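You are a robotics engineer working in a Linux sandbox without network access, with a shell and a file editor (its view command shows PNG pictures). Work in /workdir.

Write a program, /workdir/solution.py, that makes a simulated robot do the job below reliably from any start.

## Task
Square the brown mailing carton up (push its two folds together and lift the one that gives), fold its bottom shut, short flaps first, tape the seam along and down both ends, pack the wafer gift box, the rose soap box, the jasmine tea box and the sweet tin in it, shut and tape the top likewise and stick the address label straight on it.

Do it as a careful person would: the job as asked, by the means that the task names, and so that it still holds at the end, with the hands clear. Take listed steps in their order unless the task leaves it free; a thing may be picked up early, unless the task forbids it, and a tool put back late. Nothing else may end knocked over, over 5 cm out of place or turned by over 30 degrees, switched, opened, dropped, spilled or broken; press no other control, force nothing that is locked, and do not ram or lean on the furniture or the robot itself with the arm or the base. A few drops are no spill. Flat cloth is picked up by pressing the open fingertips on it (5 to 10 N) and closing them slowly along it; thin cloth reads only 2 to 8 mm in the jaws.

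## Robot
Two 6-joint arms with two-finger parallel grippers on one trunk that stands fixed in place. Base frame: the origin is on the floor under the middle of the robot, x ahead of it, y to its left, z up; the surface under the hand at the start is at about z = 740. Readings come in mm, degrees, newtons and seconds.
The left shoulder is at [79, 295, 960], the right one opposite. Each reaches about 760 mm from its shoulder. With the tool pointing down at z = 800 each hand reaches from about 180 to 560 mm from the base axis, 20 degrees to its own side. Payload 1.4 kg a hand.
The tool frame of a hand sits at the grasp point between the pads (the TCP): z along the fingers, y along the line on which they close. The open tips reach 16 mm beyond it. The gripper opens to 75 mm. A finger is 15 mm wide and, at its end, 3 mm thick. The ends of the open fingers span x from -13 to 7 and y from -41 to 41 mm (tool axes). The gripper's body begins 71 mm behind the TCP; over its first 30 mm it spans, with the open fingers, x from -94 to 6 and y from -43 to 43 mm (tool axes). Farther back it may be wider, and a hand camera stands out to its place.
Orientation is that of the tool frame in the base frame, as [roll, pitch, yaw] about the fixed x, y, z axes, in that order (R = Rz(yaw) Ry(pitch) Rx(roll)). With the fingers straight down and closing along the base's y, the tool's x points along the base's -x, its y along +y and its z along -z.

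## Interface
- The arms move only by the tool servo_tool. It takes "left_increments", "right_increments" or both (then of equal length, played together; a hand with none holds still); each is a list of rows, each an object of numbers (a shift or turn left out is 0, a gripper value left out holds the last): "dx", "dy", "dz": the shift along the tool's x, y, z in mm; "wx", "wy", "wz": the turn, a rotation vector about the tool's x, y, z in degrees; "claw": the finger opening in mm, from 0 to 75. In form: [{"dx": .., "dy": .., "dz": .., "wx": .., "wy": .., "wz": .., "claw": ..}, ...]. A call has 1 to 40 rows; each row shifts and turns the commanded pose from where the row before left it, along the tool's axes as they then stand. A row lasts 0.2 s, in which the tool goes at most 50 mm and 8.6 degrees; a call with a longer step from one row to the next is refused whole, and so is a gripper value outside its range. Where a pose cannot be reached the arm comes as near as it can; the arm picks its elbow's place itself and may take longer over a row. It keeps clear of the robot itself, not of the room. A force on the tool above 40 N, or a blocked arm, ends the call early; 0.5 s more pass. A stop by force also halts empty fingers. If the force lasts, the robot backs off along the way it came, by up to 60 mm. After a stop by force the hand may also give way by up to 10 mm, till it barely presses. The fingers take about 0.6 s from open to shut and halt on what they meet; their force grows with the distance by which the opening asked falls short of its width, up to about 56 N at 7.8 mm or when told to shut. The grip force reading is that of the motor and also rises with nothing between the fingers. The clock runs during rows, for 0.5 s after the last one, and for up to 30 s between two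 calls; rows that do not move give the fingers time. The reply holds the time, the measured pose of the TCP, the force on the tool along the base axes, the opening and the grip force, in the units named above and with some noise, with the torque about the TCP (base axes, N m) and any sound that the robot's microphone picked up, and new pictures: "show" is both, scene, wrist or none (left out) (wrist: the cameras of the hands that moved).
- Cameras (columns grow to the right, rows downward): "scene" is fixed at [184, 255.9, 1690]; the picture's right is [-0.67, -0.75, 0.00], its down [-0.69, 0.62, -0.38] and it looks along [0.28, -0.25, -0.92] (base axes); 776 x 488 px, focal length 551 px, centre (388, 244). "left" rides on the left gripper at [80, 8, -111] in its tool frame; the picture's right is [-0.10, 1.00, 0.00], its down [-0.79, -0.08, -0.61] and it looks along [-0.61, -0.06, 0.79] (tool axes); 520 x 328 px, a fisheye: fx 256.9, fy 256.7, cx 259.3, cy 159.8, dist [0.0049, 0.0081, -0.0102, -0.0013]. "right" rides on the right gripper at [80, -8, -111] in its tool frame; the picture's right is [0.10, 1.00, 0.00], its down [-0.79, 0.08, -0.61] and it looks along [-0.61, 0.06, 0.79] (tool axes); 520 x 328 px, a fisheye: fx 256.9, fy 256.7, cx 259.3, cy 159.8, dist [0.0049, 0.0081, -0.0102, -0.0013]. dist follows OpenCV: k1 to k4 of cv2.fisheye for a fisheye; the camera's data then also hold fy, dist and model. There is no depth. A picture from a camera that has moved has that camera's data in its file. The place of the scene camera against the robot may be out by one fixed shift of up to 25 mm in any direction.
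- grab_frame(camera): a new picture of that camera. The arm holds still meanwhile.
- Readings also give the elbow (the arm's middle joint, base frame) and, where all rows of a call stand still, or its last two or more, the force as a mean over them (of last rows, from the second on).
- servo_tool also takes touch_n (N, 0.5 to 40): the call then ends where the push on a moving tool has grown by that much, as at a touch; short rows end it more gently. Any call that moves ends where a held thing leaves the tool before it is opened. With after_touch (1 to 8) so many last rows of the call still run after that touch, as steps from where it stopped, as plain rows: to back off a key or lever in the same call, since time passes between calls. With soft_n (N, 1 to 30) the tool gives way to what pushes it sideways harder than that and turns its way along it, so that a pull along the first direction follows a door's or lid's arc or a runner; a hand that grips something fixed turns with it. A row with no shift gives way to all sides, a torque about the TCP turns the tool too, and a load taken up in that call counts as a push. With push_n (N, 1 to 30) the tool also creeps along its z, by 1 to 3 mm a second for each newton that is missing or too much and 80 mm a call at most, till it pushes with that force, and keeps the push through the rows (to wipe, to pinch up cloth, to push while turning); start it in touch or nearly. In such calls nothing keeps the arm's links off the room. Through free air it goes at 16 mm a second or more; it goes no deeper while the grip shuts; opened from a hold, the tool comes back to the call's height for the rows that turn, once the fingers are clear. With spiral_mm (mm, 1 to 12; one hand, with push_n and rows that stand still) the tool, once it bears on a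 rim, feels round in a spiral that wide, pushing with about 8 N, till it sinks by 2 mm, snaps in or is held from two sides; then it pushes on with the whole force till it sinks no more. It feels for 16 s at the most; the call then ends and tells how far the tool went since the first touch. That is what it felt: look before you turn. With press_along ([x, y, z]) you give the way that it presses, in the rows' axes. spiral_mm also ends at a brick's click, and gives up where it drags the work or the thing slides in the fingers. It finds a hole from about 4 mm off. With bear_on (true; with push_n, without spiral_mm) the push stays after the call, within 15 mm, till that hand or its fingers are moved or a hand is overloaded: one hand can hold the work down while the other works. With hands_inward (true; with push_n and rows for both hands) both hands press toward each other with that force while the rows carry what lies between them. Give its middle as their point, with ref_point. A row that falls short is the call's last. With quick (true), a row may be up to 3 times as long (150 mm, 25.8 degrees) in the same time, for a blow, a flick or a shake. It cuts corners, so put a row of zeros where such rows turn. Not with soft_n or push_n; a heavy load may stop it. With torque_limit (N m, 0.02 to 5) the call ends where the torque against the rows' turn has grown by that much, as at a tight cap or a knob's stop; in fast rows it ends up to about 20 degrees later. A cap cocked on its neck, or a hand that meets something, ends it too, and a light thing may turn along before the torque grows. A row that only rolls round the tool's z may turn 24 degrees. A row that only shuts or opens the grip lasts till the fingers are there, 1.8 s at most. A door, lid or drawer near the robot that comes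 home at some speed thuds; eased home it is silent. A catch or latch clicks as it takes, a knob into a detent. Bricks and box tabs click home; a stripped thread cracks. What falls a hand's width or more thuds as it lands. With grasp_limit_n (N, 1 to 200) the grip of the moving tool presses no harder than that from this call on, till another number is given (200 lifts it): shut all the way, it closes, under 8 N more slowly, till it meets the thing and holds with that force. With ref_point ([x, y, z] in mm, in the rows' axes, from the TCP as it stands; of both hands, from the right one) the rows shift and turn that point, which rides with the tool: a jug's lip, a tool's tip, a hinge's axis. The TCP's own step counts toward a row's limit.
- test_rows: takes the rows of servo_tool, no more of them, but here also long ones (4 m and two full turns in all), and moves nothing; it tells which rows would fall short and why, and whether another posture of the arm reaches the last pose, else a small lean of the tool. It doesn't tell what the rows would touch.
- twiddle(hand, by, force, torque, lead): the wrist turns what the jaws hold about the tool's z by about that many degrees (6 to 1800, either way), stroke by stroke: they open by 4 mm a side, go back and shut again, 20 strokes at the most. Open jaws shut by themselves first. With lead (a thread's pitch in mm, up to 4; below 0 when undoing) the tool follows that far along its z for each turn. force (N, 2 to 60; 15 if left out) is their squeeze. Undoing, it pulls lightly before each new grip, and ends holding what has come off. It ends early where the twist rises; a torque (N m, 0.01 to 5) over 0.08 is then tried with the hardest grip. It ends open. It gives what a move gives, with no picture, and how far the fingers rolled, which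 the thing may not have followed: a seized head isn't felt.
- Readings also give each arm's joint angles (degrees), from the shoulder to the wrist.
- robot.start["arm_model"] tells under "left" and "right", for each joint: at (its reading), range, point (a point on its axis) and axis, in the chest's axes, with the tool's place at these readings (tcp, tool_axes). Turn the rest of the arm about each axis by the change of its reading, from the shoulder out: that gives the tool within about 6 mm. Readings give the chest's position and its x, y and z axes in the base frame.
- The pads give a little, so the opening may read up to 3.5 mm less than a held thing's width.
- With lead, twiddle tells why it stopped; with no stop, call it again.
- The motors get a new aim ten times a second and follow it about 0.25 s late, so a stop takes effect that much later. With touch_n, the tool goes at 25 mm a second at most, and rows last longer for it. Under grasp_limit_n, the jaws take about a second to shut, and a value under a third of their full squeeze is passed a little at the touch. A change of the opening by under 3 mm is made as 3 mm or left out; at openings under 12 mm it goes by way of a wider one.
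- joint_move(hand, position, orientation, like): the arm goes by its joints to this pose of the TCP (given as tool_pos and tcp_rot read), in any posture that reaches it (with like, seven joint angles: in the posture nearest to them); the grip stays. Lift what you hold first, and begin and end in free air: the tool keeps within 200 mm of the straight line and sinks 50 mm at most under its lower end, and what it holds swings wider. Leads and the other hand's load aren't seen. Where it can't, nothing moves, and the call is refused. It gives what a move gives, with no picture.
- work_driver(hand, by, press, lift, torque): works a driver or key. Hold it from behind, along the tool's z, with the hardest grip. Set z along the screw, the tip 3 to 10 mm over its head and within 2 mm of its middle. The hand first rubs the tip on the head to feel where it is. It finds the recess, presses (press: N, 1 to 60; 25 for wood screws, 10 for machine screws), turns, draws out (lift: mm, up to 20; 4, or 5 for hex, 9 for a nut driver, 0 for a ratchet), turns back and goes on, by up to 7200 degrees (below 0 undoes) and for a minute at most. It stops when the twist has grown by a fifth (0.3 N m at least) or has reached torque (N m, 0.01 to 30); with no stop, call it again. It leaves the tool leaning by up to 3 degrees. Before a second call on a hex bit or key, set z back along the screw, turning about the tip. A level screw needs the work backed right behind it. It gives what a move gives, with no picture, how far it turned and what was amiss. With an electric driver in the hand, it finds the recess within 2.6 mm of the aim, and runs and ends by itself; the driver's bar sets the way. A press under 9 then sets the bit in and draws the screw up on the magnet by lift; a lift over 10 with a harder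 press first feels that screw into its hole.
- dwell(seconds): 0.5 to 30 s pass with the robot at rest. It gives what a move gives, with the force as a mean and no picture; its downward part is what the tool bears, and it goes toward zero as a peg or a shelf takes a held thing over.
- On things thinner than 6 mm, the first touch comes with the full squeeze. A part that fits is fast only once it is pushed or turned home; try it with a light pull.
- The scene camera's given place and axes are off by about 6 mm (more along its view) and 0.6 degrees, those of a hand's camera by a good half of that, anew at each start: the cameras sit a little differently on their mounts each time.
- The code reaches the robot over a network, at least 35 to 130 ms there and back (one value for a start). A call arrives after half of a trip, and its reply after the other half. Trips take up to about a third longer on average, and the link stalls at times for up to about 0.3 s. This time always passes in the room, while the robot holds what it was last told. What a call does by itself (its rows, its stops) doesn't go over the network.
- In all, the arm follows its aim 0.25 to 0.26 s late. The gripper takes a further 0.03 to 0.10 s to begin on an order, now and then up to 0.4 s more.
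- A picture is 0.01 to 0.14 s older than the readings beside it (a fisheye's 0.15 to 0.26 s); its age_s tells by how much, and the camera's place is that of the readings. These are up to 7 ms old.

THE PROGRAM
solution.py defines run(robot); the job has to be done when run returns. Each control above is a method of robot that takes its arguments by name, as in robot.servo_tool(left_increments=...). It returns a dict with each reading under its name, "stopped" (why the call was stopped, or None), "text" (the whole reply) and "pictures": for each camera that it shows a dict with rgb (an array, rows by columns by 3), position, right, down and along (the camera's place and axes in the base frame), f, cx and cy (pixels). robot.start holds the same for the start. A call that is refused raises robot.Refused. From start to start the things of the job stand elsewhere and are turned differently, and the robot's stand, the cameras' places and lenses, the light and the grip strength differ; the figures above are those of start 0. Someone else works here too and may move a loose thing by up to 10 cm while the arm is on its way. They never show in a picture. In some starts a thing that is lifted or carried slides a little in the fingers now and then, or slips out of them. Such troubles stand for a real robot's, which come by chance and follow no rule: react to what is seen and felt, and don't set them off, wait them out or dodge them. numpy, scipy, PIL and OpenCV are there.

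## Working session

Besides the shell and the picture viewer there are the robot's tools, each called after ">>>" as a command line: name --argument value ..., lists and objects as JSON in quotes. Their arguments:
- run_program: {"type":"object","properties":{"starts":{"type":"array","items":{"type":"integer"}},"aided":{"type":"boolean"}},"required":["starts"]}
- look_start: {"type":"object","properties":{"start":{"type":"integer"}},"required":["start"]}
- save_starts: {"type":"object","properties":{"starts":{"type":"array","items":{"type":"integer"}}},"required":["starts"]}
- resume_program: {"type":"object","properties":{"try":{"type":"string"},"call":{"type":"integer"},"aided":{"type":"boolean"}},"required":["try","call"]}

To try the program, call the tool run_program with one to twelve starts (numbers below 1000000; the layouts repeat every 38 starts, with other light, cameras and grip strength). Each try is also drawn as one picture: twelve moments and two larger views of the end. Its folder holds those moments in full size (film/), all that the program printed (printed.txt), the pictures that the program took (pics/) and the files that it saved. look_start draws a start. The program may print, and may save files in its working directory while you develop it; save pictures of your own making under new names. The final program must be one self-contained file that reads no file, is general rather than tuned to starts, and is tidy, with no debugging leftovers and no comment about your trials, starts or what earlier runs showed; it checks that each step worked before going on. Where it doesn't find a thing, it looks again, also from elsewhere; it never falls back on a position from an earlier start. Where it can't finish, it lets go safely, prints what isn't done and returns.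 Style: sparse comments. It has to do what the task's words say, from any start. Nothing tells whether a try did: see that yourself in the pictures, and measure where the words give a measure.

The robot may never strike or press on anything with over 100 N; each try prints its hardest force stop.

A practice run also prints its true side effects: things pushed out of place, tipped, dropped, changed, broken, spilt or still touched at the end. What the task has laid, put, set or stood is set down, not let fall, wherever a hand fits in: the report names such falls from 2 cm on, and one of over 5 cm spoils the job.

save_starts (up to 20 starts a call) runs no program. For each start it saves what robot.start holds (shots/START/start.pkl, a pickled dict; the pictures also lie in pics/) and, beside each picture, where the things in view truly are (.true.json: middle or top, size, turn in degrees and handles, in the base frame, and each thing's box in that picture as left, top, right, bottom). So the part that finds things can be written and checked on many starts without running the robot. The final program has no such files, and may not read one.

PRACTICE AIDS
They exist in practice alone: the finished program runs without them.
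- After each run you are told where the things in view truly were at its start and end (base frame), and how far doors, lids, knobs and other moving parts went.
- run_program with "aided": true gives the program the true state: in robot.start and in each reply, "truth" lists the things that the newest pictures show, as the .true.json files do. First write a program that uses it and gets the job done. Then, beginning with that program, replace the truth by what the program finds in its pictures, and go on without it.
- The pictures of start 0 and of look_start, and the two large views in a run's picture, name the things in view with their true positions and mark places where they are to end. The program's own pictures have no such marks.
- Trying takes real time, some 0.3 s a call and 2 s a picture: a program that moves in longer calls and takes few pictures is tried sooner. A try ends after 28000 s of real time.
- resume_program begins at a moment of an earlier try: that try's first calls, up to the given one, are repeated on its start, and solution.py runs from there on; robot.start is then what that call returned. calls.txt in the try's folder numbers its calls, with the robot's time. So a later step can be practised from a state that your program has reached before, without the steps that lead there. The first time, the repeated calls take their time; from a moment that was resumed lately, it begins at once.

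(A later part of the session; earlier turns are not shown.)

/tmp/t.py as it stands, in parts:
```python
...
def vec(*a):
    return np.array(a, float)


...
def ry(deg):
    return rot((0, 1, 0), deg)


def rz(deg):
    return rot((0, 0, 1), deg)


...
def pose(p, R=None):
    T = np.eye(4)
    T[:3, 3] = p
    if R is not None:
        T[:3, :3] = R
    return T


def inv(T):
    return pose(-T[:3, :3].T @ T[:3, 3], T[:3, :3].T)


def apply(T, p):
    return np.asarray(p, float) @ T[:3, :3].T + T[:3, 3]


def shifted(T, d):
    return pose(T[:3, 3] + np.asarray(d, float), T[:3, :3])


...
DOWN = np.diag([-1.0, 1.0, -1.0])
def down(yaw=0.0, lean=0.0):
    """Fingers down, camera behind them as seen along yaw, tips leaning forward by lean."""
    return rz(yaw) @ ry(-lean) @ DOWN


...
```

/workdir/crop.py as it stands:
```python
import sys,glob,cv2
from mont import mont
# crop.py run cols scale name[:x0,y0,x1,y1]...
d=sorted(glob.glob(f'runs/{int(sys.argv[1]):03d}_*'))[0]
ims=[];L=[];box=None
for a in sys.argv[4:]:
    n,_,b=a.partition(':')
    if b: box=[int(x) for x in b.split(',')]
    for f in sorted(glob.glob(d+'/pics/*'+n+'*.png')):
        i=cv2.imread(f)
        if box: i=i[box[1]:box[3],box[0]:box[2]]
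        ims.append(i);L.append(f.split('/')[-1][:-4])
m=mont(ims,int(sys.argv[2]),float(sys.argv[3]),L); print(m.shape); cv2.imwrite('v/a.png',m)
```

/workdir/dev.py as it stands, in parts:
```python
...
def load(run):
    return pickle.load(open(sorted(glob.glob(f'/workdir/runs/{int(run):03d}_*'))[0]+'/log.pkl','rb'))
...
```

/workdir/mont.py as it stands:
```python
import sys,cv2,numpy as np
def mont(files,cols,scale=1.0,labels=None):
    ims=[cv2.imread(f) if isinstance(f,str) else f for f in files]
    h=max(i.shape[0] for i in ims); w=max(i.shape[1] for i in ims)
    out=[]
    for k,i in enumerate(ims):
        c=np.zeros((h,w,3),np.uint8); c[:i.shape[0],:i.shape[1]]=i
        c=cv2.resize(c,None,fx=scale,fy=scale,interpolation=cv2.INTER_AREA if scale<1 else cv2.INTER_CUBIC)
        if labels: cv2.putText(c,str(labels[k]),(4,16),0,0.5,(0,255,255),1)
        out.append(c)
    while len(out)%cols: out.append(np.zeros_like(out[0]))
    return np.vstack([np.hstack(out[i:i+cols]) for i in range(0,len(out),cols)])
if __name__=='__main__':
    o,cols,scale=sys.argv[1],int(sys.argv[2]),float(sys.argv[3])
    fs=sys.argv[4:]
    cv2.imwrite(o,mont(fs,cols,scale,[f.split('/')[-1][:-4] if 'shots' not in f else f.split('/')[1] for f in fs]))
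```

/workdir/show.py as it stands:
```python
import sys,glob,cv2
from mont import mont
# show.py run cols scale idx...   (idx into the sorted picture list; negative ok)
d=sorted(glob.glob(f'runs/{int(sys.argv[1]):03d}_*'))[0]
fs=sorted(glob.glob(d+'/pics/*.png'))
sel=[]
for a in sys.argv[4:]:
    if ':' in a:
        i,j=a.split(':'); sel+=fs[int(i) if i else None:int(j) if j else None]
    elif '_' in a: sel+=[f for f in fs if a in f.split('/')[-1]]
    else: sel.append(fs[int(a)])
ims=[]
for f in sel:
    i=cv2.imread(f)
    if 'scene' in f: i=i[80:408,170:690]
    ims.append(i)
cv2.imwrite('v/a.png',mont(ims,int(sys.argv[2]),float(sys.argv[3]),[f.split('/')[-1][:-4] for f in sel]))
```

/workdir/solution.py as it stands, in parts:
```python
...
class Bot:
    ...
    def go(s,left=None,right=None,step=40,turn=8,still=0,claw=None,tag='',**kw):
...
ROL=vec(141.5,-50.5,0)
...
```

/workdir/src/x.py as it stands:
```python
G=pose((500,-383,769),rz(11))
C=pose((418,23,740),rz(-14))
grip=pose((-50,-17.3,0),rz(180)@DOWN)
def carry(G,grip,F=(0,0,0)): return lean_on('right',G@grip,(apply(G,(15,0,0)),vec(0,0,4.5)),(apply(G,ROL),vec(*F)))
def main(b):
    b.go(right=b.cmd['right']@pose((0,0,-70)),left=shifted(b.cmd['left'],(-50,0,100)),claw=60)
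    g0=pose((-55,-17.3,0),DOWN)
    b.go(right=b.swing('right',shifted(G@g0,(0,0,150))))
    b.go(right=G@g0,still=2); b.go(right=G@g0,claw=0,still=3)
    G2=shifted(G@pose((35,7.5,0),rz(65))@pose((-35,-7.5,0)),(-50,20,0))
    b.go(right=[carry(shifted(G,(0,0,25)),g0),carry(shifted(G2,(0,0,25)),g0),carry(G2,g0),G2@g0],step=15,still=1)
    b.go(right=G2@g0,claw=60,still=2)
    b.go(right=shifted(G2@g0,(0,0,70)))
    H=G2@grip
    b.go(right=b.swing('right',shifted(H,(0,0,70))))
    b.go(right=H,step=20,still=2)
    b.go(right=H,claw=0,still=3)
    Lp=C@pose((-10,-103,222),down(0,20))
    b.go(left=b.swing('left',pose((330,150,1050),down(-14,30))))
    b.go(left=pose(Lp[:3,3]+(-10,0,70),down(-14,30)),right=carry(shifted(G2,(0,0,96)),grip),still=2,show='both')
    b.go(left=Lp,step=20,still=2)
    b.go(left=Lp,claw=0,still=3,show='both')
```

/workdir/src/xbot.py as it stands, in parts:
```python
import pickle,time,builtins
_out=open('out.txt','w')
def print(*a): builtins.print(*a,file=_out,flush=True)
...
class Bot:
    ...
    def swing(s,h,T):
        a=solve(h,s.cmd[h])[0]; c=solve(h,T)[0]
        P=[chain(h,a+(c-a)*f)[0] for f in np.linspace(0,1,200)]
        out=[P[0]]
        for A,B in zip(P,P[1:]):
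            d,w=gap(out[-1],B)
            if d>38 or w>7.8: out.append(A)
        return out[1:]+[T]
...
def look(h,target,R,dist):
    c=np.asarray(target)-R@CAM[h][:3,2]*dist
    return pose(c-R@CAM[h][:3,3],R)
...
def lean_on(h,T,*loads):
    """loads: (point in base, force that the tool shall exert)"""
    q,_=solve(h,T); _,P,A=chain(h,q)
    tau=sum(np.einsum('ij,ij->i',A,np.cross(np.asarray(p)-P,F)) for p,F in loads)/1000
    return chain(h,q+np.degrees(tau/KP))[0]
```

View /workdir/v/a.png

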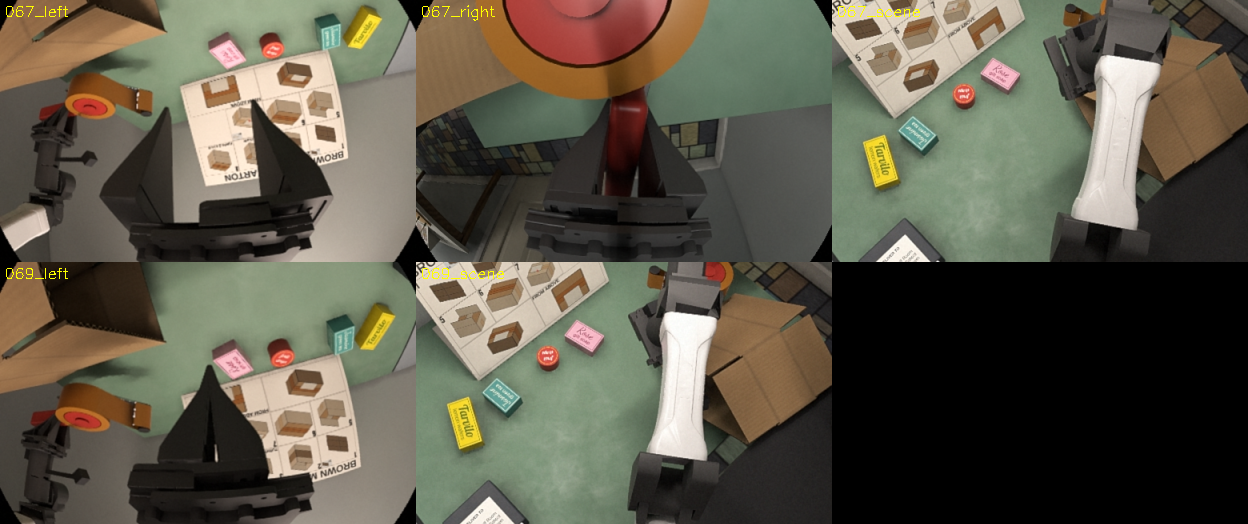

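```bash
cd /workdir && head -8 runs/016_start0/out.txt | cut -c1-250; python3 - <<'E'
from dev import *
L=load(11); T=L[37]['cmd']['right']; print(T*np.array([100,100,100,1]))
E
```

```text
#38  l t 66.3 [415.2 269.4 989. ] err [ 2.  -1.4 -0.1] [0.  0.6 0. ] F [-0.6  0.9 -1.7] op 59.4
#38  r t 66.3 [ 456.   -43.3 1023. ] err [1.2 1.8 0.4] [ 0.   0.1 -0.1] F [1.5 0.8 0.2] op 59.6
#39  r t 69.1 [ 449.1 -412.7  921.5] err [-0.2 -2.2  2.5] [ 0.2 -0.3  0.3] F [-4.9  0.3 -1.6] op 59.6
  TEXT stopped in row 6 (right hand): the force on the tool passed its limit at 40 N (the readings are from after the stop); the commanded pose is now the measured one ['stops so far: 1, the hardest at 40 N', 'stopped in row 6 (right hand): the force
#40  r t 70.8 [ 454.8 -414.8  780.5] err [ 5.5 -4.3 -3.5] [ 0.  -1.1  0.2] F [ 0.8 -2.9  8.5] op 59.6
  TEXT None ['stops so far: 1, the hardest at 40 N']
#41  r t 72.1 [ 455.9 -415.4  777.9] err [ 6.6 -4.9  8.9] [-0.2 -1.3  0.4] F [-1.8  0.7  5.9] op 22.1
  TEXT None ['stops so far: 1, the hardest at 40 N']
[[-13.6 -95.8  25.4 472.6]
 [-69.7  27.5  66.3   1.3]
 [-70.4  -8.7 -70.4 973.3]
 [  0.    0.    0.    1. ]]
```

```bash
cd /workdir && python3 - <<'E'
s=open('src/x.py').read()
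s=s.replace("    g0=pose((-55,-17.3,0),DOWN)\n","""    g0=pose((-55,-17.3,0),DOWN)
    b.go(right=[shifted(b.cmd['right'],(0,0,20)),shifted(b.cmd['right'],(-40,-220,20))])
    A=pose((400,-330,930),down(0,10))
    b.go(right=b.swing('right',A))
    b.go(left=b.swing('left',pose((400,150,1080),down(-60,40))))
    b.go(left=b.swing('left',look('left',apply(A,(-10,0,-60)),down(-90,40),330)),still=3,show='both')
    b.go(left=b.swing('left',pose((400,150,1080),down(-60,40))))
""")
open('src/x.py','w').write(s)
E
python3 xb.py 11 37
```

```text
resume at t 65.2
!! unreachable left 9 13 (array([-46.3,  57.5,  13.8,  77.5, 116.4,  36.2]), np.float64(-11.631718227132012)) #42  l
!! unreachable left 0 11 (array([-46.3,  57.5,  13.8,  77.5, 116.4,  36.2]), np.float64(-11.631718227132012)) #43  l
dry run done
```

```bash
cd /workdir && python3 - <<'E'
s=open('src/x.py').read()
s=s.replace("down(-90,40),330)","down(-80,40),400)").replace("A=pose((400,-330,930),down(0,10))","A=pose((400,-290,950),down(0,10))")
open('src/x.py','w').write(s)
E
python3 xb.py 11 37; python3 - <<'E'
from dev import *
exec(open('src/xbot.py').read().replace("_out=open('out.txt','w')","_out=sys.stdout"))
A=pose((400,-290,950),down(0,10)); print(look('left',apply(A,(-10,0,-60)),down(-80,40),400))
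E
```

```text
resume at t 65.2
dry run done
[[  -0.1    1.     0.1  370.5]
 [   0.8    0.2   -0.6  -33.7]
 [  -0.6    0.    -0.8 1062.5]
 [   0.     0.     0.     1. ]]
```

>>> resume_program --try "011_start0" --call 37 --aided true

```text
start 0: the program ran to its end; ended at 105 s after 19 calls; force stops 0; side effects: parcel right bottom is still touched; pc gun is still touched; picture: runs/017_start0/film.png
truly, at the start (base frame, mm): wafer gift box middle [612.0, 263.0, 757.0], turned 159.0 degrees; brown mailing carton inside top [342.0, 15.0, 818.0], turned -107.0 degrees; rose soap box middle [601.0, -78.0, 755.0], turned -165.0 degrees; jasmine tea box middle [581.0, 135.0, 759.0], turned 31.0 degrees; sweet tin middle [616.0, 22.0, 757.0], turned 54.0 degrees; address label middle [376.0, 350.0, 815.0], turned -86.0 degrees; brown mailing carton back wall middle [340.0, -141.0, 751.0], turned to 178.0 degrees (shut 90.0, open 0.0); brown mailing carton back bottom flap middle [255.0, -115.0, 751.0], turned to 0.0 degrees (shut 90.0, open 0.0); label feeder middle [402.0, 352.0, 777.0], turned -86.0 degrees; brown mailing carton back top flap middle [425.0, -167.0, 751.0], turned to 0.0 degrees (shut 90.0, open 0.0); brown mailing carton front bottom flap middle [300.0, 28.0, 742.0], turned to 0.0 degrees (shut 90.0, open 0.0); brown mailing carton left wall middle [394.0, 31.0, 748.0], turned to 2.0 degrees (shut 90.0, open 0.0); brown mailing carton left bottom flap middle [312.0, 56.0, 748.0], turned to 0.0 degrees (shut 90.0, open 0.0); brown mailing carton front top flap middle [470.0, -24.0, 742.0], turned to 0.0 degrees (shut 90.0, open 0.0); brown mailing carton left top flap middle [475.0, 6.0, 748.0], turned to 0.0 degrees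 (shut 90.0, open 0.0); red tape gun middle [500.0, -383.0, 769.0], turned 11.0 degrees
truly, at the end (base frame, mm): brown mailing carton middle [344.0, 51.0, 867.0], turned -104.0 degrees; wafer gift box middle [612.0, 263.0, 757.0], turned 159.0 degrees; brown mailing carton inside top [418.0, 33.0, 911.0], turned -104.0 degrees; rose soap box middle [601.0, -78.0, 755.0], turned -165.0 degrees; jasmine tea box middle [608.0, 164.0, 759.0], turned 8.0 degrees; sweet tin middle [616.0, 22.0, 757.0], turned 54.0 degrees; address label middle [376.0, 350.0, 815.0], turned -86.0 degrees; brown mailing carton right bottom flap middle [392.0, -74.0, 951.0], turned to -2.2 degrees (shut 90.0, open 0.0); red tape gun middle [487.0, -384.0, 858.0], turned 75.0 degrees; brown mailing carton right wall middle [393.0, -73.0, 867.0], turned to 88.6 degrees (shut 90.0, open 0.0); brown mailing carton front bottom flap middle [345.0, 51.0, 955.0], turned to 1.1 degrees (shut 90.0, open 0.0); brown mailing carton back bottom flap middle [496.0, 10.0, 955.0], turned to -5.6 degrees (shut 90.0, open 0.0); brown mailing carton back wall middle [492.0, 11.0, 867.0], turned to 91.4 degrees (shut 90.0, open 0.0); brown mailing carton right top flap middle [393.0, -73.0, 782.0], turned to 0.0 degrees (shut 90.0, open 0.0); brown mailing carton left bottom flap middle [444.0, 135.0, 952.0], turned to 0.0 degrees (shut 90.0, open 0.0); brown mailing carton front top flap middle [345.0, 51.0, 778.0], turned to 1.5 degrees (shut 90.0, open 0.0)
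truly, parts that move: brown mailing carton back wall turns from 90 (shut) to 0 (open) degrees: 178 at the start, 89.1 to 178 on the way, 91.4 at the end; brown mailing carton back bottom flap turns from 90 (shut) to 0 (open) degrees: 0 at the start, -5.6 to 0 on the way, -5.6 at the end; brown mailing carton back top flap turns from 90 (shut) to 0 (open) degrees: 0 at the start, 0 to 0 on the way, 0 at the end; brown mailing carton front bottom flap turns from 90 (shut) to 0 (open) degrees: 0 at the start, 0 to 1.1 on the way, 1.1 at the end; brown mailing carton left wall turns from 90 (shut) to 0 (open) degrees: 2 at the start, 2 to 90.9 on the way, 88.9 at the end; brown mailing carton left bottom flap turns from 90 (shut) to 0 (open) degrees: 0 at the start, 0 to 0 on the way, 0 at the end; brown mailing carton front top flap turns from 90 (shut) to 0 (open) degrees: 0 at the start, 0 to 1.5 on the way, 1.5 at the end; brown mailing carton left top flap turns from 90 (shut) to 0 (open) degrees: 0 at the start, 0 to 1.2 on the way, 1.2 at the end
```

```bash
cd /workdir && tail -6 runs/017_start0/out.txt; python3 show.py 17 3 0.9 _left -1
```

```text
#54  l t 101.2 [ 371.6  -74.1 1033.3] err [-1.8  0.4  1.3] [-0.4  0.  -0.2] F [-1.8  2.8 -2.3] op 59.4
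#54  r t 101.2 [ 488.6 -437.4  861.7] err [ -2.3  -6.5 -18.1] [-2.3  2.4 -0. ] F [ 0.  -0.1 -5.3] op 21.8
    TRUTH bbf=-5 bw=91 fbf=1 lbf=0 lw=88 rbf=1 rtf=0 rw=88 [('c', [343.0, 41.0, 866.0], -105.0, 90), ('red tape gun', [487.0, -384.0, 858.0], 75.0, 4)]
#55  l t 103.0 [381.6 -76.1 965.7] err [-1.8 -1.6  3.7] [-0.4 -0.4  0.1] F [ 0.2 -0.5  0.3] op 59.4
#56  l t 104.8 [381.8 -76.6 964.7] err [-1.6 -2.1  2.7] [-0.3 -0.3  0.1] F [-2.1  2.7 -0.5] op 2.5
    TRUTH bbf=-5 bw=91 fbf=1 ftf=1 lbf=0 rbf=-2 rtf=0 rw=88 [('c', [344.0, 51.0, 867.0], -104.0, 90), ('red tape gun', [487.0, -384.0, 858.0], 75.0, 4)]
```

View /workdir/v/a.png

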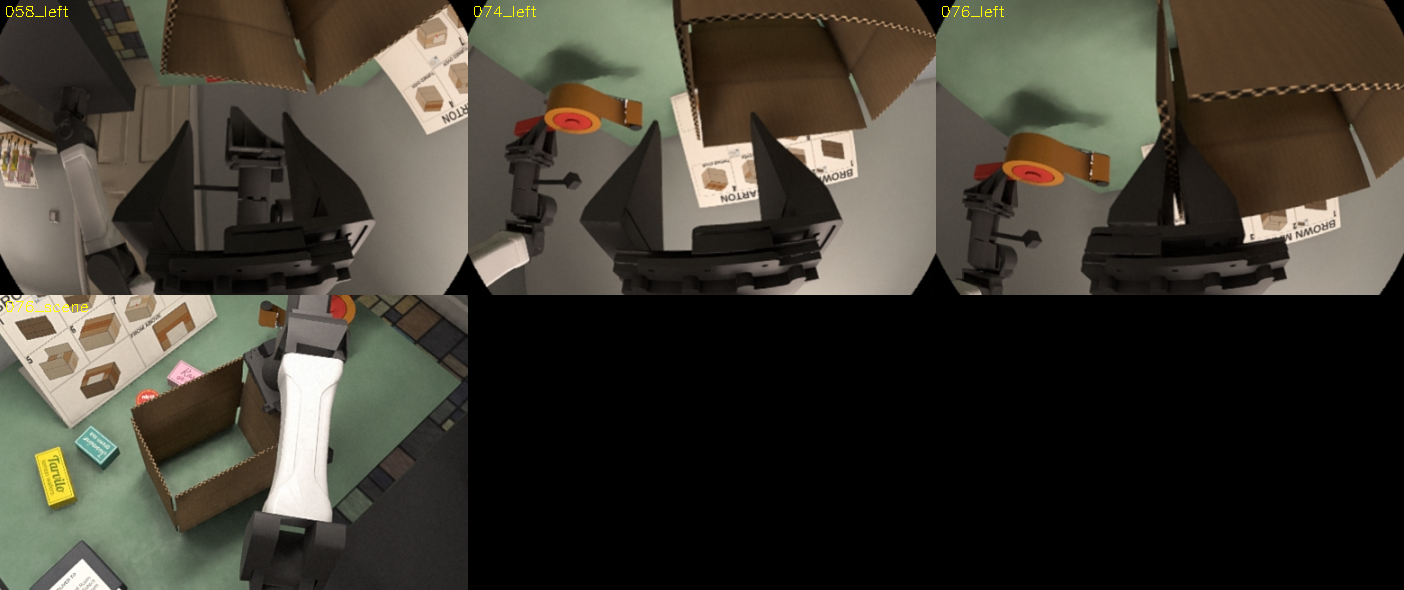

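```bash
cd /workdir && cat > src/x.py <<'E'
C=pose((393,-73,867),rz(-15))@pose((0,-2,0))
grip=pose((-50,-17.3,0),ry(-3)@rz(180)@DOWN)
def carry(G,F=(0,0,0)): return lean_on('right',G@grip,(apply(G,(15,0,0)),vec(0,0,4.5)),(apply(G,ROL),C[:3,:3]@vec(*F)))
def at(x,y,a): return C@pose((x,y-12,0),rz(180-a))@pose(-ROL)
def main(b):
    def rep(): 
        G=b.at('right')@inv(grip); print('   roller',apply(inv(C)@G,ROL),'centre',G[:3,3],'axis',G[:3,2]*100,b.last['right_torque'])
    L=b.cmd['left']; L2=lean_on('left',L,(L[:3,3],C[:3,:3]@vec(0,-3,-5)))
    b.go(right=carry(at(-40,-30,75)),left=L,still=2,show='both'); rep()
    b.go(right=carry(at(-40,0,75)),left=L,step=10,still=2); rep()
    b.go(right=carry(at(-40,5,75),(0,6,0)),left=L2,step=10,still=3,show='both'); rep()
    b.go(right=carry(at(0,5,75),(0,6,0)),left=L2,step=8,still=2,show='both'); rep()
    b.go(right=carry(at(40,5,75),(0,6,0)),left=L2,step=8,still=2,show='both'); rep()
    b.go(right=carry(at(40,-30,75)),left=L,step=8,still=2,show='both'); rep()
    print([t for n,t in b.T.items() if 'tape' in n])
E
python3 xb.py 17 56
```

```text
resume at t 104.8
dry run done
```

>>> resume_program --try "017_start0" --call 56 --aided true

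```text
start 0: the program ran to its end; ended at 117 s after 6 calls; force stops 0; side effects: parcel right bottom is still touched; pc gun is still touched; picture: runs/018_start0/film.png
truly, at the start (base frame, mm): wafer gift box middle [612.0, 263.0, 757.0], turned 159.0 degrees; brown mailing carton inside top [342.0, 15.0, 818.0], turned -107.0 degrees; rose soap box middle [601.0, -78.0, 755.0], turned -165.0 degrees; jasmine tea box middle [581.0, 135.0, 759.0], turned 31.0 degrees; sweet tin middle [616.0, 22.0, 757.0], turned 54.0 degrees; address label middle [376.0, 350.0, 815.0], turned -86.0 degrees; brown mailing carton back wall middle [340.0, -141.0, 751.0], turned to 178.0 degrees (shut 90.0, open 0.0); brown mailing carton back bottom flap middle [255.0, -115.0, 751.0], turned to 0.0 degrees (shut 90.0, open 0.0); label feeder middle [402.0, 352.0, 777.0], turned -86.0 degrees; brown mailing carton back top flap middle [425.0, -167.0, 751.0], turned to 0.0 degrees (shut 90.0, open 0.0); brown mailing carton front bottom flap middle [300.0, 28.0, 742.0], turned to 0.0 degrees (shut 90.0, open 0.0); brown mailing carton left wall middle [394.0, 31.0, 748.0], turned to 2.0 degrees (shut 90.0, open 0.0); brown mailing carton left bottom flap middle [312.0, 56.0, 748.0], turned to 0.0 degrees (shut 90.0, open 0.0); brown mailing carton front top flap middle [470.0, -24.0, 742.0], turned to 0.0 degrees (shut 90.0, open 0.0); brown mailing carton left top flap middle [475.0, 6.0, 748.0], turned to 0.0 degrees (shut 90.0, open 0.0); red tape gun middle [500.0, -383.0, 769.0], turned 11.0 degrees
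truly, at the end (base frame, mm): brown mailing carton middle [345.0, 52.0, 867.0], turned -103.0 degrees; wafer gift box middle [612.0, 263.0, 757.0], turned 159.0 degrees; brown mailing carton inside top [420.0, 35.0, 911.0], turned -103.0 degrees; rose soap box middle [601.0, -78.0, 755.0], turned -165.0 degrees; jasmine tea box middle [608.0, 164.0, 759.0], turned 8.0 degrees; sweet tin middle [616.0, 22.0, 757.0], turned 54.0 degrees; address label middle [376.0, 350.0, 815.0], turned -86.0 degrees; brown mailing carton right bottom flap middle [395.0, -73.0, 952.0], turned to -2.2 degrees (shut 90.0, open 0.0); red tape gun middle [378.0, -266.0, 867.0], turned 89.0 degrees; brown mailing carton right wall middle [396.0, -72.0, 867.0], turned to 87.9 degrees (shut 90.0, open 0.0); brown mailing carton front bottom flap middle [346.0, 52.0, 956.0], turned to 1.0 degrees (shut 90.0, open 0.0); brown mailing carton back bottom flap middle [497.0, 12.0, 955.0], turned to -5.6 degrees (shut 90.0, open 0.0); brown mailing carton back wall middle [493.0, 13.0, 866.0], turned to 92.1 degrees (shut 90.0, open 0.0); brown mailing carton right top flap middle [395.0, -72.0, 782.0], turned to 0.0 degrees (shut 90.0, open 0.0); brown mailing carton left bottom flap middle [443.0, 137.0, 952.0], turned to 0.0 degrees (shut 90.0, open 0.0); brown mailing carton front top flap middle [345.0, 52.0, 778.0], turned to 0.9 degrees (shut 90.0, open 0.0)
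truly, parts that move: brown mailing carton back wall turns from 90 (shut) to 0 (open) degrees: 178 at the start, 89.1 to 178 on the way, 92.1 at the end; brown mailing carton back bottom flap turns from 90 (shut) to 0 (open) degrees: 0 at the start, -5.6 to 0 on the way, -5.6 at the end; brown mailing carton back top flap turns from 90 (shut) to 0 (open) degrees: 0 at the start, 0 to 0 on the way, 0 at the end; brown mailing carton front bottom flap turns from 90 (shut) to 0 (open) degrees: 0 at the start, 0 to 1.1 on the way, 1 at the end; brown mailing carton left wall turns from 90 (shut) to 0 (open) degrees: 2 at the start, 2 to 90.9 on the way, 88.9 at the end; brown mailing carton left bottom flap turns from 90 (shut) to 0 (open) degrees: 0 at the start, 0 to 0 on the way, 0 at the end; brown mailing carton front top flap turns from 90 (shut) to 0 (open) degrees: 0 at the start, 0 to 1.5 on the way, 0.9 at the end; brown mailing carton left top flap turns from 90 (shut) to 0 (open) degrees: 0 at the start, 0 to 1.2 on the way, 1.2 at the end
```

```bash
cd /workdir && grep -v '  l t' runs/018_start0/out.txt; python3 crop.py 18 3 1.6 left:40,0,330,240
```

```text
#57  r t 107.0 [ 312.5 -298.4  865.5] err [ 0.8 -9.7 -9.1] [-3.   1.   0.1] F [ 2.  -0.6 -4.1] op 21.8
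    TRUTH bbf=-5 bw=91 fbf=1 ftf=1 lbf=0 rbf=-2 rtf=0 rw=88 [('c', [344.0, 51.0, 867.0], -104.0, 90), ('red tape gun', [300.0, -249.0, 865.0], 88.0, 4)]
   roller [-37.  -43.   -2.3] centre [ 295.2 -248.4  865.4] axis [  0.5   0.3 100. ] [-0.29, -0.03, 0.04]
#58  r t 108.8 [ 316.9 -268.8  866.7] err [-3.4 -9.4 -8.5] [-3.1  0.9 -0.1] F [-1.  -0.2 -4.5] op 21.8
   roller [-40.  -13.2  -1. ] centre [ 299.7 -218.8  866.5] axis [  0.    0.3 100. ] [-0.29, -0.1, -0.02]
#59  r t 110.5 [ 321.7 -260.3  868.4] err [ -9.1 -25.  -15.3] [-7.6  2.2 -0.3] F [-2.3 -4.5 -4. ] op 21.8
    TRUTH bbf=-5 bw=92 fbf=1 ftf=1 lbf=0 rbf=-2 rtf=0 rw=88 [('c', [345.0, 55.0, 866.0], -103.0, 90), ('red tape gun', [307.0, -215.0, 868.0], 88.0, 4)]
   roller [-37.4  -3.8   4.5] centre [ 304.5 -210.3  868.9] axis [ -1.4  -1.4 100. ] [-0.42, -0.08, 0.03]
#60  r t 112.5 [ 358.1 -268.9  868.3] err [-10.5 -24.6 -16.2] [-7.6  2.7  0.1] F [-3.4 -3.4 -4.3] op 21.8
    TRUTH bbf=-5 bw=91 fbf=1 ftf=1 lbf=0 rbf=-2 rtf=0 rw=88 [('c', [345.0, 56.0, 866.0], -103.0, 90), ('red tape gun', [343.0, -223.0, 868.0], 89.0, 5)]
   roller [-1.8 -2.8  4.1] centre [ 340.5 -219.   868.9] axis [ -0.5  -1.4 100. ] [-0.42, -0.08, 0.07]
#61  r t 114.5 [ 398.2 -278.6  868.2] err [ -8.5 -25.6 -17.4] [-7.5  2.4 -0.3] F [-4.5 -3.4 -4.7] op 21.8
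    TRUTH bbf=-5 bw=91 fbf=1 ftf=0 lbf=0 rbf=-2 rtf=0 rw=88 [('c', [345.0, 56.0, 866.0], -103.0, 90), ('red tape gun', [384.0, -233.0, 868.0], 88.0, 5)]
   roller [40.2 -1.8  4.2] centre [ 380.8 -228.7  868.7] axis [ -1.   -1.4 100. ] [-0.38, -0.09, 0.08]
#62  r t 117.1 [ 391.3 -316.2  867.1] err [ 2.1 -6.7 -9.9] [-2.9  0.7 -0.1] F [-2.   0.8 -4.9] op 21.8
    TRUTH bbf=-5 bw=92 fbf=1 ftf=0 lbf=0 rbf=-2 rtf=0 rw=87 [('c', [345.0, 52.0, 867.0], -103.0, 90), ('red tape gun', [378.0, -266.0, 867.0], 89.0, 4)]
   roller [ 44.2 -39.8  -0.4] centre [ 374.1 -266.2  866.8] axis [ -0.5   0.4 100. ] [-0.32, -0.11, 0.0]
[{'name': 'red tape gun', 'centre': [378.0, -266.0, 867.0], 'size': [307.0, 125.0, 58.0], 'yaw': 89.0, 'tilt': 4, 'foot_top_z': [827.0, 907.0], 'handles': [[393.0, -360.0, 862.0]]}]
(768, 1392, 3)
```

View /workdir/v/a.png

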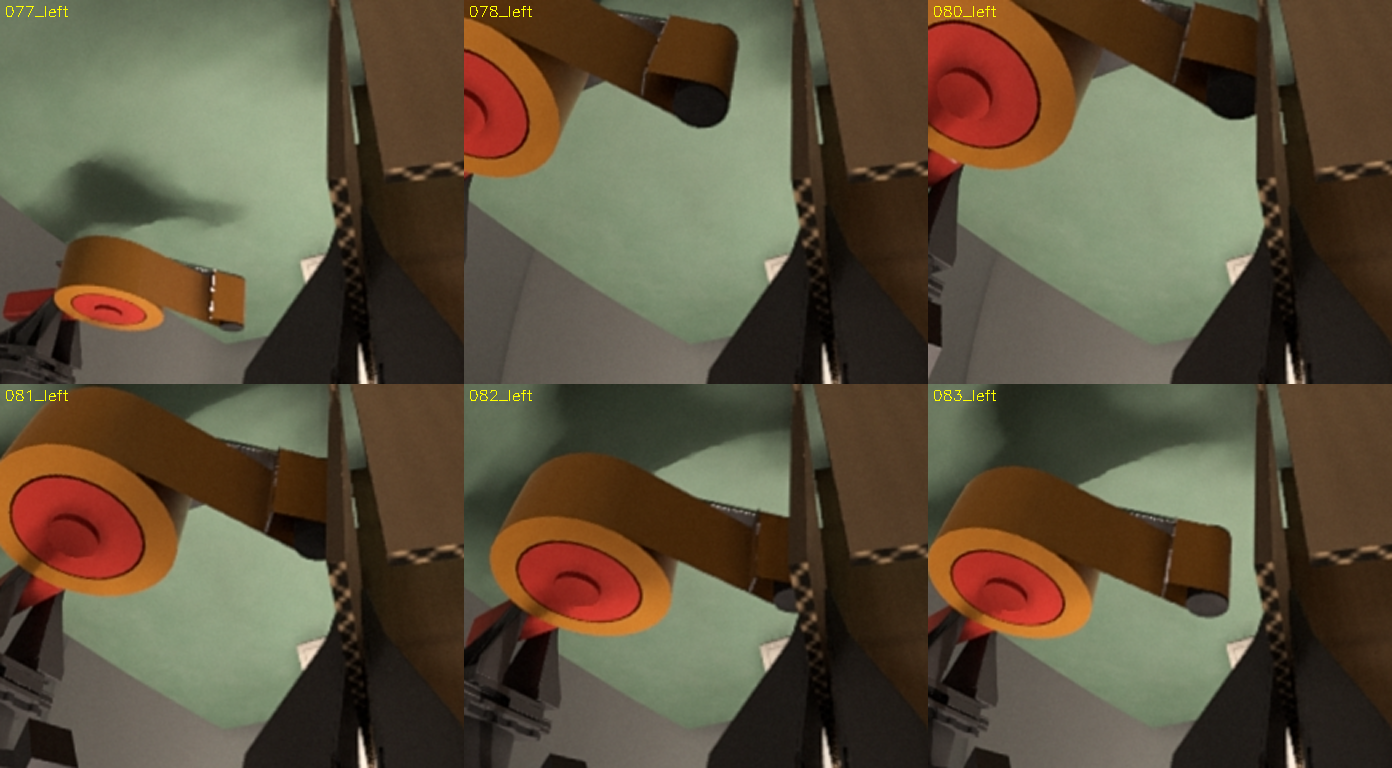

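```bash
cd /workdir && cat > src/x.py <<'E'
C=pose((395,-72,867),rz(-15))@pose((0,-2,0))
W=pose((493,13,867),rz(77))@pose((0,-2,0))
grip=pose((-50,-17.3,0),ry(1.5)@rz(180)@DOWN)
def at(C,x,y,a,F=(0,0,0)):
    G=C@pose((x,y-12,0),rz(180-a))@pose(-ROL)
    return lean_on('right',G@grip,(apply(G,(15,0,0)),vec(0,0,4.5)),(apply(G,ROL),C[:3,:3]@vec(*F)))
def main(b):
    def rep(C): 
        G=b.at('right')@inv(grip); print('   roller',apply(inv(C)@G,ROL),'centre',G[:3,3],'axis',G[:3,2]*100,b.last['right_torque'])
    L=b.cmd['left']; L2=lean_on('left',L,(L[:3,3],C[:3,:3]@vec(0,-5,-9)))
    b.go(right=at(C,-20,-20,50),left=L)
    b.go(right=at(C,-20,3,50),left=L,step=10,still=2); rep(C)
    b.go(right=at(C,-20,5,50,(0,11,0)),left=L2,step=10,still=5,show='both'); rep(C)
    b.go(right=at(C,30,5,50,(0,11,0)),left=L2,step=8,still=2,show='both'); rep(C)
    b.go(right=at(C,30,-30,50),left=L,step=8,still=2,show='both'); rep(C)
    b.go(right=[at(C,120,-30,50),at(W,-70,-25,136)])
    b.go(right=at(W,-70,3,136),step=10,still=2,show='both'); rep(W)
    L2=lean_on('left',L,(L[:3,3],W[:3,:3]@vec(0,-4,-9)))
    b.go(right=at(W,-70,5,138,(0,7,0)),left=L2,step=10,still=5,show='both'); rep(W)
    b.go(right=at(W,-30,5,122,(0,7,0)),left=L2,step=8,still=2,show='both'); rep(W)
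    b.go(right=at(W,-30,-30,122),left=L,step=8,still=2,show='both'); rep(W)
    print([t for n,t in b.T.items() if 'tape' in n])
E
python3 xb.py 18 62
```

```text
resume at t 117.1
!! unreachable right 6 7 (array([ 2.2, 72.1, 14.4, 91.5, 89.2, 61.2]), np.float64(-3.541482992999292)) #68  r
!! unreachable right 2 5 (array([ 3. , 71.4, 14.3, 93.1, 89.2, 62. ]), np.float64(-5.0615751907411095)) #69  r
!! unreachable right 6 12 (array([ 4.4, 64. , 30.8, 94.8, 87.2, 55.8]), np.float64(-6.836061142717227)) #70  l
!! unreachable right 7 10 (array([11.2, 74.1, 13.8, 98.8, 86.9, 47.3]), np.float64(-10.793611943555447)) #71  l
!! unreachable right 0 11 (array([11.2, 74.1, 13.8, 98.8, 86.9, 47.3]), np.float64(-10.793611943555447)) #72  l
dry run done
```

>>> resume_program --try "018_start0" --call 62 --aided true

```text
start 0: the program ran to its end; ended at 137 s after 10 calls; force stops 0; side effects: parcel right bottom is still touched; pc gun is still touched; picture: runs/019_start0/film.png
truly, at the start (base frame, mm): wafer gift box middle [612.0, 263.0, 757.0], turned 159.0 degrees; brown mailing carton inside top [342.0, 15.0, 818.0], turned -107.0 degrees; rose soap box middle [601.0, -78.0, 755.0], turned -165.0 degrees; jasmine tea box middle [581.0, 135.0, 759.0], turned 31.0 degrees; sweet tin middle [616.0, 22.0, 757.0], turned 54.0 degrees; address label middle [376.0, 350.0, 815.0], turned -86.0 degrees; brown mailing carton back wall middle [340.0, -141.0, 751.0], turned to 178.0 degrees (shut 90.0, open 0.0); brown mailing carton back bottom flap middle [255.0, -115.0, 751.0], turned to 0.0 degrees (shut 90.0, open 0.0); label feeder middle [402.0, 352.0, 777.0], turned -86.0 degrees; brown mailing carton back top flap middle [425.0, -167.0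, 751.0], turned to 0.0 degrees (shut 90.0, open 0.0); brown mailing carton front bottom flap middle [300.0, 28.0, 742.0], turned to 0.0 degrees (shut 90.0, open 0.0); brown mailing carton left wall middle [394.0, 31.0, 748.0], turned to 2.0 degrees (shut 90.0, open 0.0); brown mailing carton left bottom flap middle [312.0, 56.0, 748.0], turned to 0.0 degrees (shut 90.0, open 0.0); brown mailing carton front top flap middle [470.0, -24.0, 742.0], turned to 0.0 degrees (shut 90.0, open 0.0); brown mailing carton left top flap middle [475.0, 6.0, 748.0], turned to 0.0 degrees (shut 90.0, open 0.0); red tape gun middle [500.0, -383.0, 769.0], turned 11.0 degrees
truly, at the end (base frame, mm): brown mailing carton middle [300.0, 64.0, 871.0], turned -87.0 degrees; wafer gift box middle [612.0, 263.0, 757.0], turned 159.0 degrees; brown mailing carton inside top [378.0, 68.0, 912.0], turned -87.0 degrees; rose soap box middle [601.0, -78.0, 755.0], turned -165.0 degrees; jasmine tea box middle [608.0, 164.0, 759.0], turned 8.0 degrees; sweet tin middle [616.0, 22.0, 757.0], turned 54.0 degrees; address label middle [376.0, 350.0, 815.0], turned -86.0 degrees; brown mailing carton right bottom flap middle [382.0, -65.0, 953.0], turned to -4.4 degrees (shut 90.0, open 0.0); red tape gun middle [524.0, -194.0, 851.0], turned 132.0 degrees; brown mailing carton right wall middle [379.0, -62.0, 868.0], turned to 72.1 degrees (shut 90.0, open 0.0); brown mailing carton back bottom flap middle [456.0, 26.0, 953.0], turned to -5.6 degrees (shut 90.0, open 0.0); brown mailing carton front bottom flap middle [304.0, 64.0, 960.0], turned to 1.0 degrees (shut 90.0, open 0.0); brown mailing carton back wall middle [448.0, 25.0, 865.0], turned to 107.9 degrees (shut 90.0, open 0.0); brown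 mailing carton right top flap middle [376.0, -62.0, 783.0], turned to 0.0 degrees (shut 90.0, open 0.0); brown mailing carton left bottom flap middle [373.0, 151.0, 953.0], turned to 0.0 degrees (shut 90.0, open 0.0); brown mailing carton back top flap middle [455.0, 26.0, 777.0], turned to -15.0 degrees (shut 90.0, open 0.0)
truly, parts that move: brown mailing carton back wall turns from 90 (shut) to 0 (open) degrees: 178 at the start, 91.4 to 178 on the way, 107.9 at the end; brown mailing carton back bottom flap turns from 90 (shut) to 0 (open) degrees: 0 at the start, -5.6 to 0 on the way, -5.6 at the end; brown mailing carton back top flap turns from 90 (shut) to 0 (open) degrees: 0 at the start, -15 to 0 on the way, -15 at the end; brown mailing carton front bottom flap turns from 90 (shut) to 0 (open) degrees: 0 at the start, 0 to 1.1 on the way, 1 at the end; brown mailing carton left wall turns from 90 (shut) to 0 (open) degrees: 2 at the start, 2 to 2 on the way, 2 at the end; brown mailing carton left bottom flap turns from 90 (shut) to 0 (open) degrees: 0 at the start, 0 to 0 on the way, 0 at the end; brown mailing carton front top flap turns from 90 (shut) to 0 (open) degrees: 0 at the start, 0 to 1.5 on the way, 1.3 at the end; brown mailing carton left top flap turns from 90 (shut) to 0 (open) degrees: 0 at the start, 0 to 0 on the way, 0 at the end
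```

```bash
cd /workdir && grep -v '  l t' runs/019_start0/out.txt| sed 's/TRUTH.*red tape gun//'; python3 crop.py 19 4 1.2 left:40,0,330,240
```

```text
#63  r t 118.4 [ 418.9 -286.8  868.9] err [ 3.2 -5.9 -7.6] [-2.3 -0.6 -0.5] F [-3.2 -0.1 -4.5] op 21.8
#64  r t 120.0 [ 424.  -265.6  869.5] err [ 2.  -7.1 -7.5] [-2.4 -0.5 -0.2] F [-3.  -0.9 -4.3] op 21.8
   roller [-19.   -9.1   1.7] centre [ 387.3 -227.5  869.1] axis [ -0.9   0.2 100. ] [-0.23, -0.23, 0.02]
#65  r t 122.8 [ 431.1 -255.7  870.8] err [-13.9 -42.7 -20.7] [-11.7   2.9   4.1] F [-4.  -7.8 -4.5] op 21.8
    ', [397.0, -225.0, 867.0], 113.0, 2)]
   roller [-11.8   3.9   6.7] centre [ 395.1 -217.   870.9] axis [ -2.  -2. 100.] [-0.35, -0.27, 0.81]
#66  r t 124.9 [ 477.1 -265.9  871.4] err [-14.2 -44.1 -21.5] [-11.3   2.5   3.9] F [-5.4 -6.6 -4.7] op 21.8
    ', [442.0, -235.0, 868.0], 113.0, 1)]
   roller [34.6  5.6  8.1] centre [ 440.9 -227.3  871.6] axis [-2.3 -2.6 99.9] [-0.33, -0.24, 0.74]
#67  r t 128.3 [ 466.4 -308.2  866.4] err [  5.1  -4.6 -11.9] [-2.1 -0.2 -0.1] F [ 0.9  0.  -4.2] op 21.8
    ', [434.0, -272.0, 863.0], 114.0, 2)]
   roller [ 32.7 -39.5  -1.1] centre [ 429.7 -270.1  866.1] axis [ -0.6   0.1 100. ] [-0.25, -0.23, -0.01]
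!! unreachable right 6 7 (array([ 2.2, 72.1, 14.4, 91.5, 89.2, 61.2]), np.float64(-3.541482992999292))
#68  r t 130.1 [ 573.8 -244.   860.8] err [ 16.7  -3.9 -14.9] [-2.  -3.5 -0.1] F [ 5.   0.2 -4.9] op 21.8
!! unreachable right 2 5 (array([ 3. , 71.4, 14.3, 93.1, 89.2, 62. ]), np.float64(-5.0615751907411095))
  TEXT None ['right hand out of reach, approached as far as the arm can: row 2 (row 2: joint 4 at its end (1 is at the shoulder); short by 5.0 mm and 1.0 degrees)']
#69  r t 131.1 [ 578.1 -241.5  863.6] err [ 21.   -1.4 -12.1] [-1.9 -4.6 -0.1] F [-1.   0.3 -4. ] op 21.8
    ', [527.0, -215.0, 853.0], 119.0, 4)]
   roller [-68.  -29.2  -9.5] centre [ 537.7 -207.6  859.7] axis [-10.   -0.5  99.5] [-0.23, -0.57, 0.03]
!! unreachable right 7 13 (array([ 4.4, 64. , 30.8, 94.8, 87.2, 55.8]), np.float64(-6.836061142717227))
  TEXT None ['right hand out of reach, approached as far as the arm can: row 5 (row 5: joint 4 at its end (1 is at the shoulder); short by 7.0 mm and 2.0 degrees)']
#70  r t 132.6 [ 552.  -240.2  861.9] err [ -3.4  -0.7 -14. ] [-2.2 -0.4 -0.4] F [ 5.2 -0.4 -5.2] op 21.8
    ', [507.0, -214.0, 856.0], 119.0, 2)]
   roller [-72.3  -3.8  -6.5] centre [ 511.5 -206.1  861. ] axis [ -2.2  -0.1 100. ] [-0.21, -0.22, -0.56]
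!! unreachable right 11 14 (array([11.2, 74.1, 13.8, 98.8, 86.9, 47.3]), np.float64(-10.793611943555447))
  TEXT None ['right hand out of reach, approached as far as the arm can: row 6 (row 6: joint 4 at its end (1 is at the shoulder); short by 7.0 mm and 2.0 degrees)']
#71  r t 134.4 [ 551.5 -228.6  866.1] err [ 2.8  2.1 -8.9] [-2.6 -3.8  0.9] F [ 4.2 -6.7 -2.7] op 21.8
    ', [508.0, -208.0, 858.0], 122.0, 3)]
   roller [-69.7  10.9  -6. ] centre [ 508.7 -197.7  863.5] axis [-6.   0.1 99.8] [0.23, -0.13, -1.04]
!! unreachable right 6 9 (array([ 8.1, 73.5, 14.6, 88. , 89.3, 53.2]), np.float64(-2.992969025282946))
#72  r t 136.6 [ 568.2 -202.8  866.9] err [ 12.7 -11.1   4.8] [-4.  -8.4 -0.1] F [14.  -8.3 -1.4] op 21.8
    ', [524.0, -194.0, 851.0], 132.0, 11)]
   roller [-64.   22.9 -26.3] centre [ 521.5 -180.   857.1] axis [-19.2   2.9  98.1] [0.15, -0.22, -0.86]
[{'name': 'red tape gun', 'centre': [524.0, -194.0, 851.0], 'size': [307.0, 125.0, 58.0], 'yaw': 132.0, 'tilt': 11, 'foot_top_z': [790.0, 911.0], 'handles': [[598.0, -251.0, 868.0]]}]
(576, 1392, 3)
```

View /workdir/v/a.png

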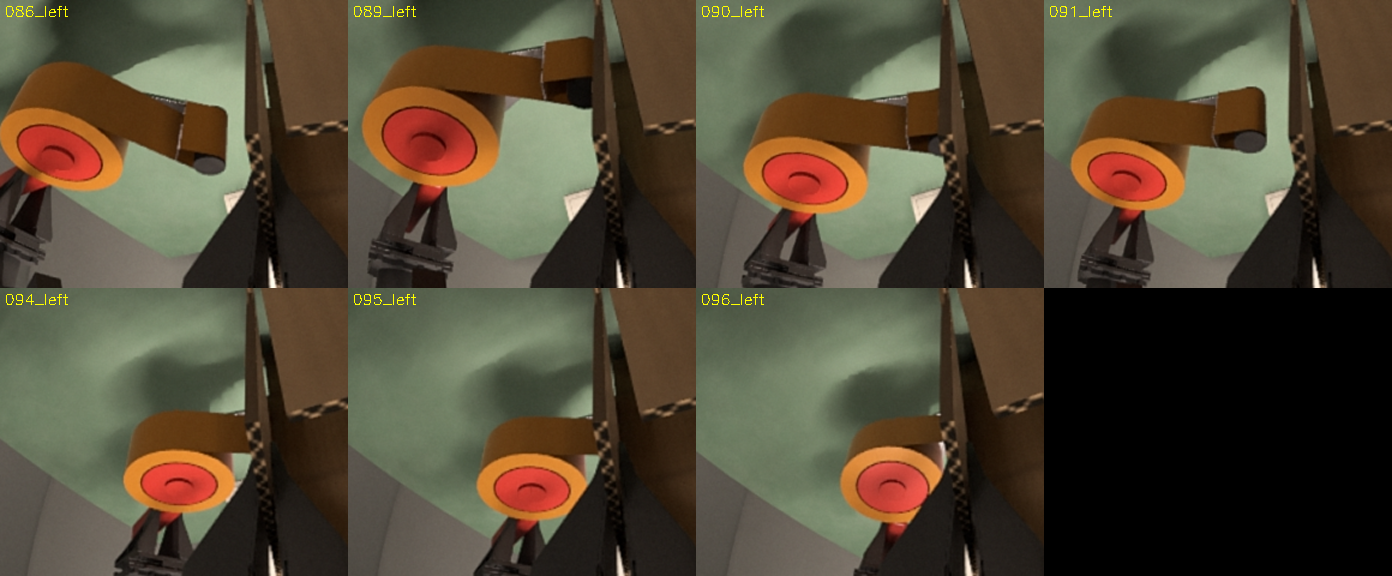

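```bash
cd /workdir && python3 - <<'E'
from dev import *
L=load(19)
a=L[72]['pictures']['scene']['rgb'][60:300,330:600,::-1]
a=cv2.resize(a,None,fx=2,fy=2,interpolation=cv2.INTER_CUBIC)
L=load(17)
b=L[54]['pictures']['left']['rgb'][::-1,::-1,::-1]
L=load(13)
c=L[17]['pictures']['scene']['rgb'][0:180,265:500,::-1]
c=cv2.resize(c,None,fx=3.5,fy=3.5,interpolation=cv2.INTER_LANCZOS4)
cv2.imwrite('v/a.png',mont([a,c],2))
E
```

```text
(no output)
```

View /workdir/v/a.png

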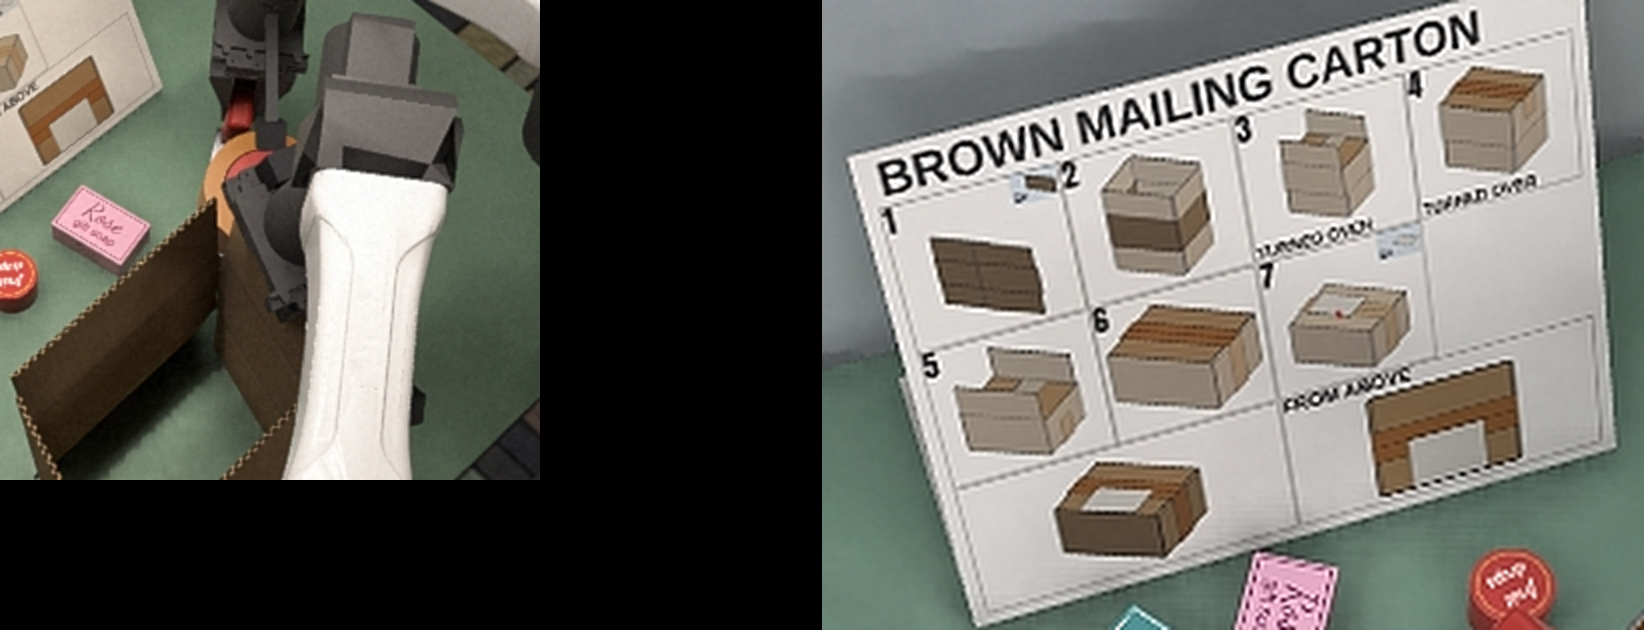

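```bash
cd /workdir && cat > src/x.py <<'E'
def main(b):
    for d in ((30,-15,0),(25,-20,0),(10,-40,0),(-10,-50,0)):
        b.go(right=shifted(b.cmd['right'],d),left=b.cmd['left'],step=10,still=2,show='both')
    print(b.last['text'])
    print([t for n,t in b.T.items() if 'tape' in n])
E
python3 xb.py 19 72
```

```text
resume at t 136.6
!! unreachable right 4 7 (array([ 6.1, 74.7, 13.8, 87.7, 89.2, 51.2]), np.float64(-16.444704666318557)) #73  l
!! unreachable right 4 7 (array([ 3.9, 75.3, 13.8, 87.1, 89. , 48.9]), np.float64(-27.656328785132928)) #74  l
!! unreachable right 5 8 (array([-0.1, 75.6, 13.8, 87. , 88.8, 44.9]), np.float64(-31.913576342912336)) #75  l
!! unreachable right 0 9 (array([-0.1, 75.6, 13.8, 87. , 88.8, 44.9]), np.float64(-31.913576342912336)) #76  l
dry run done
```

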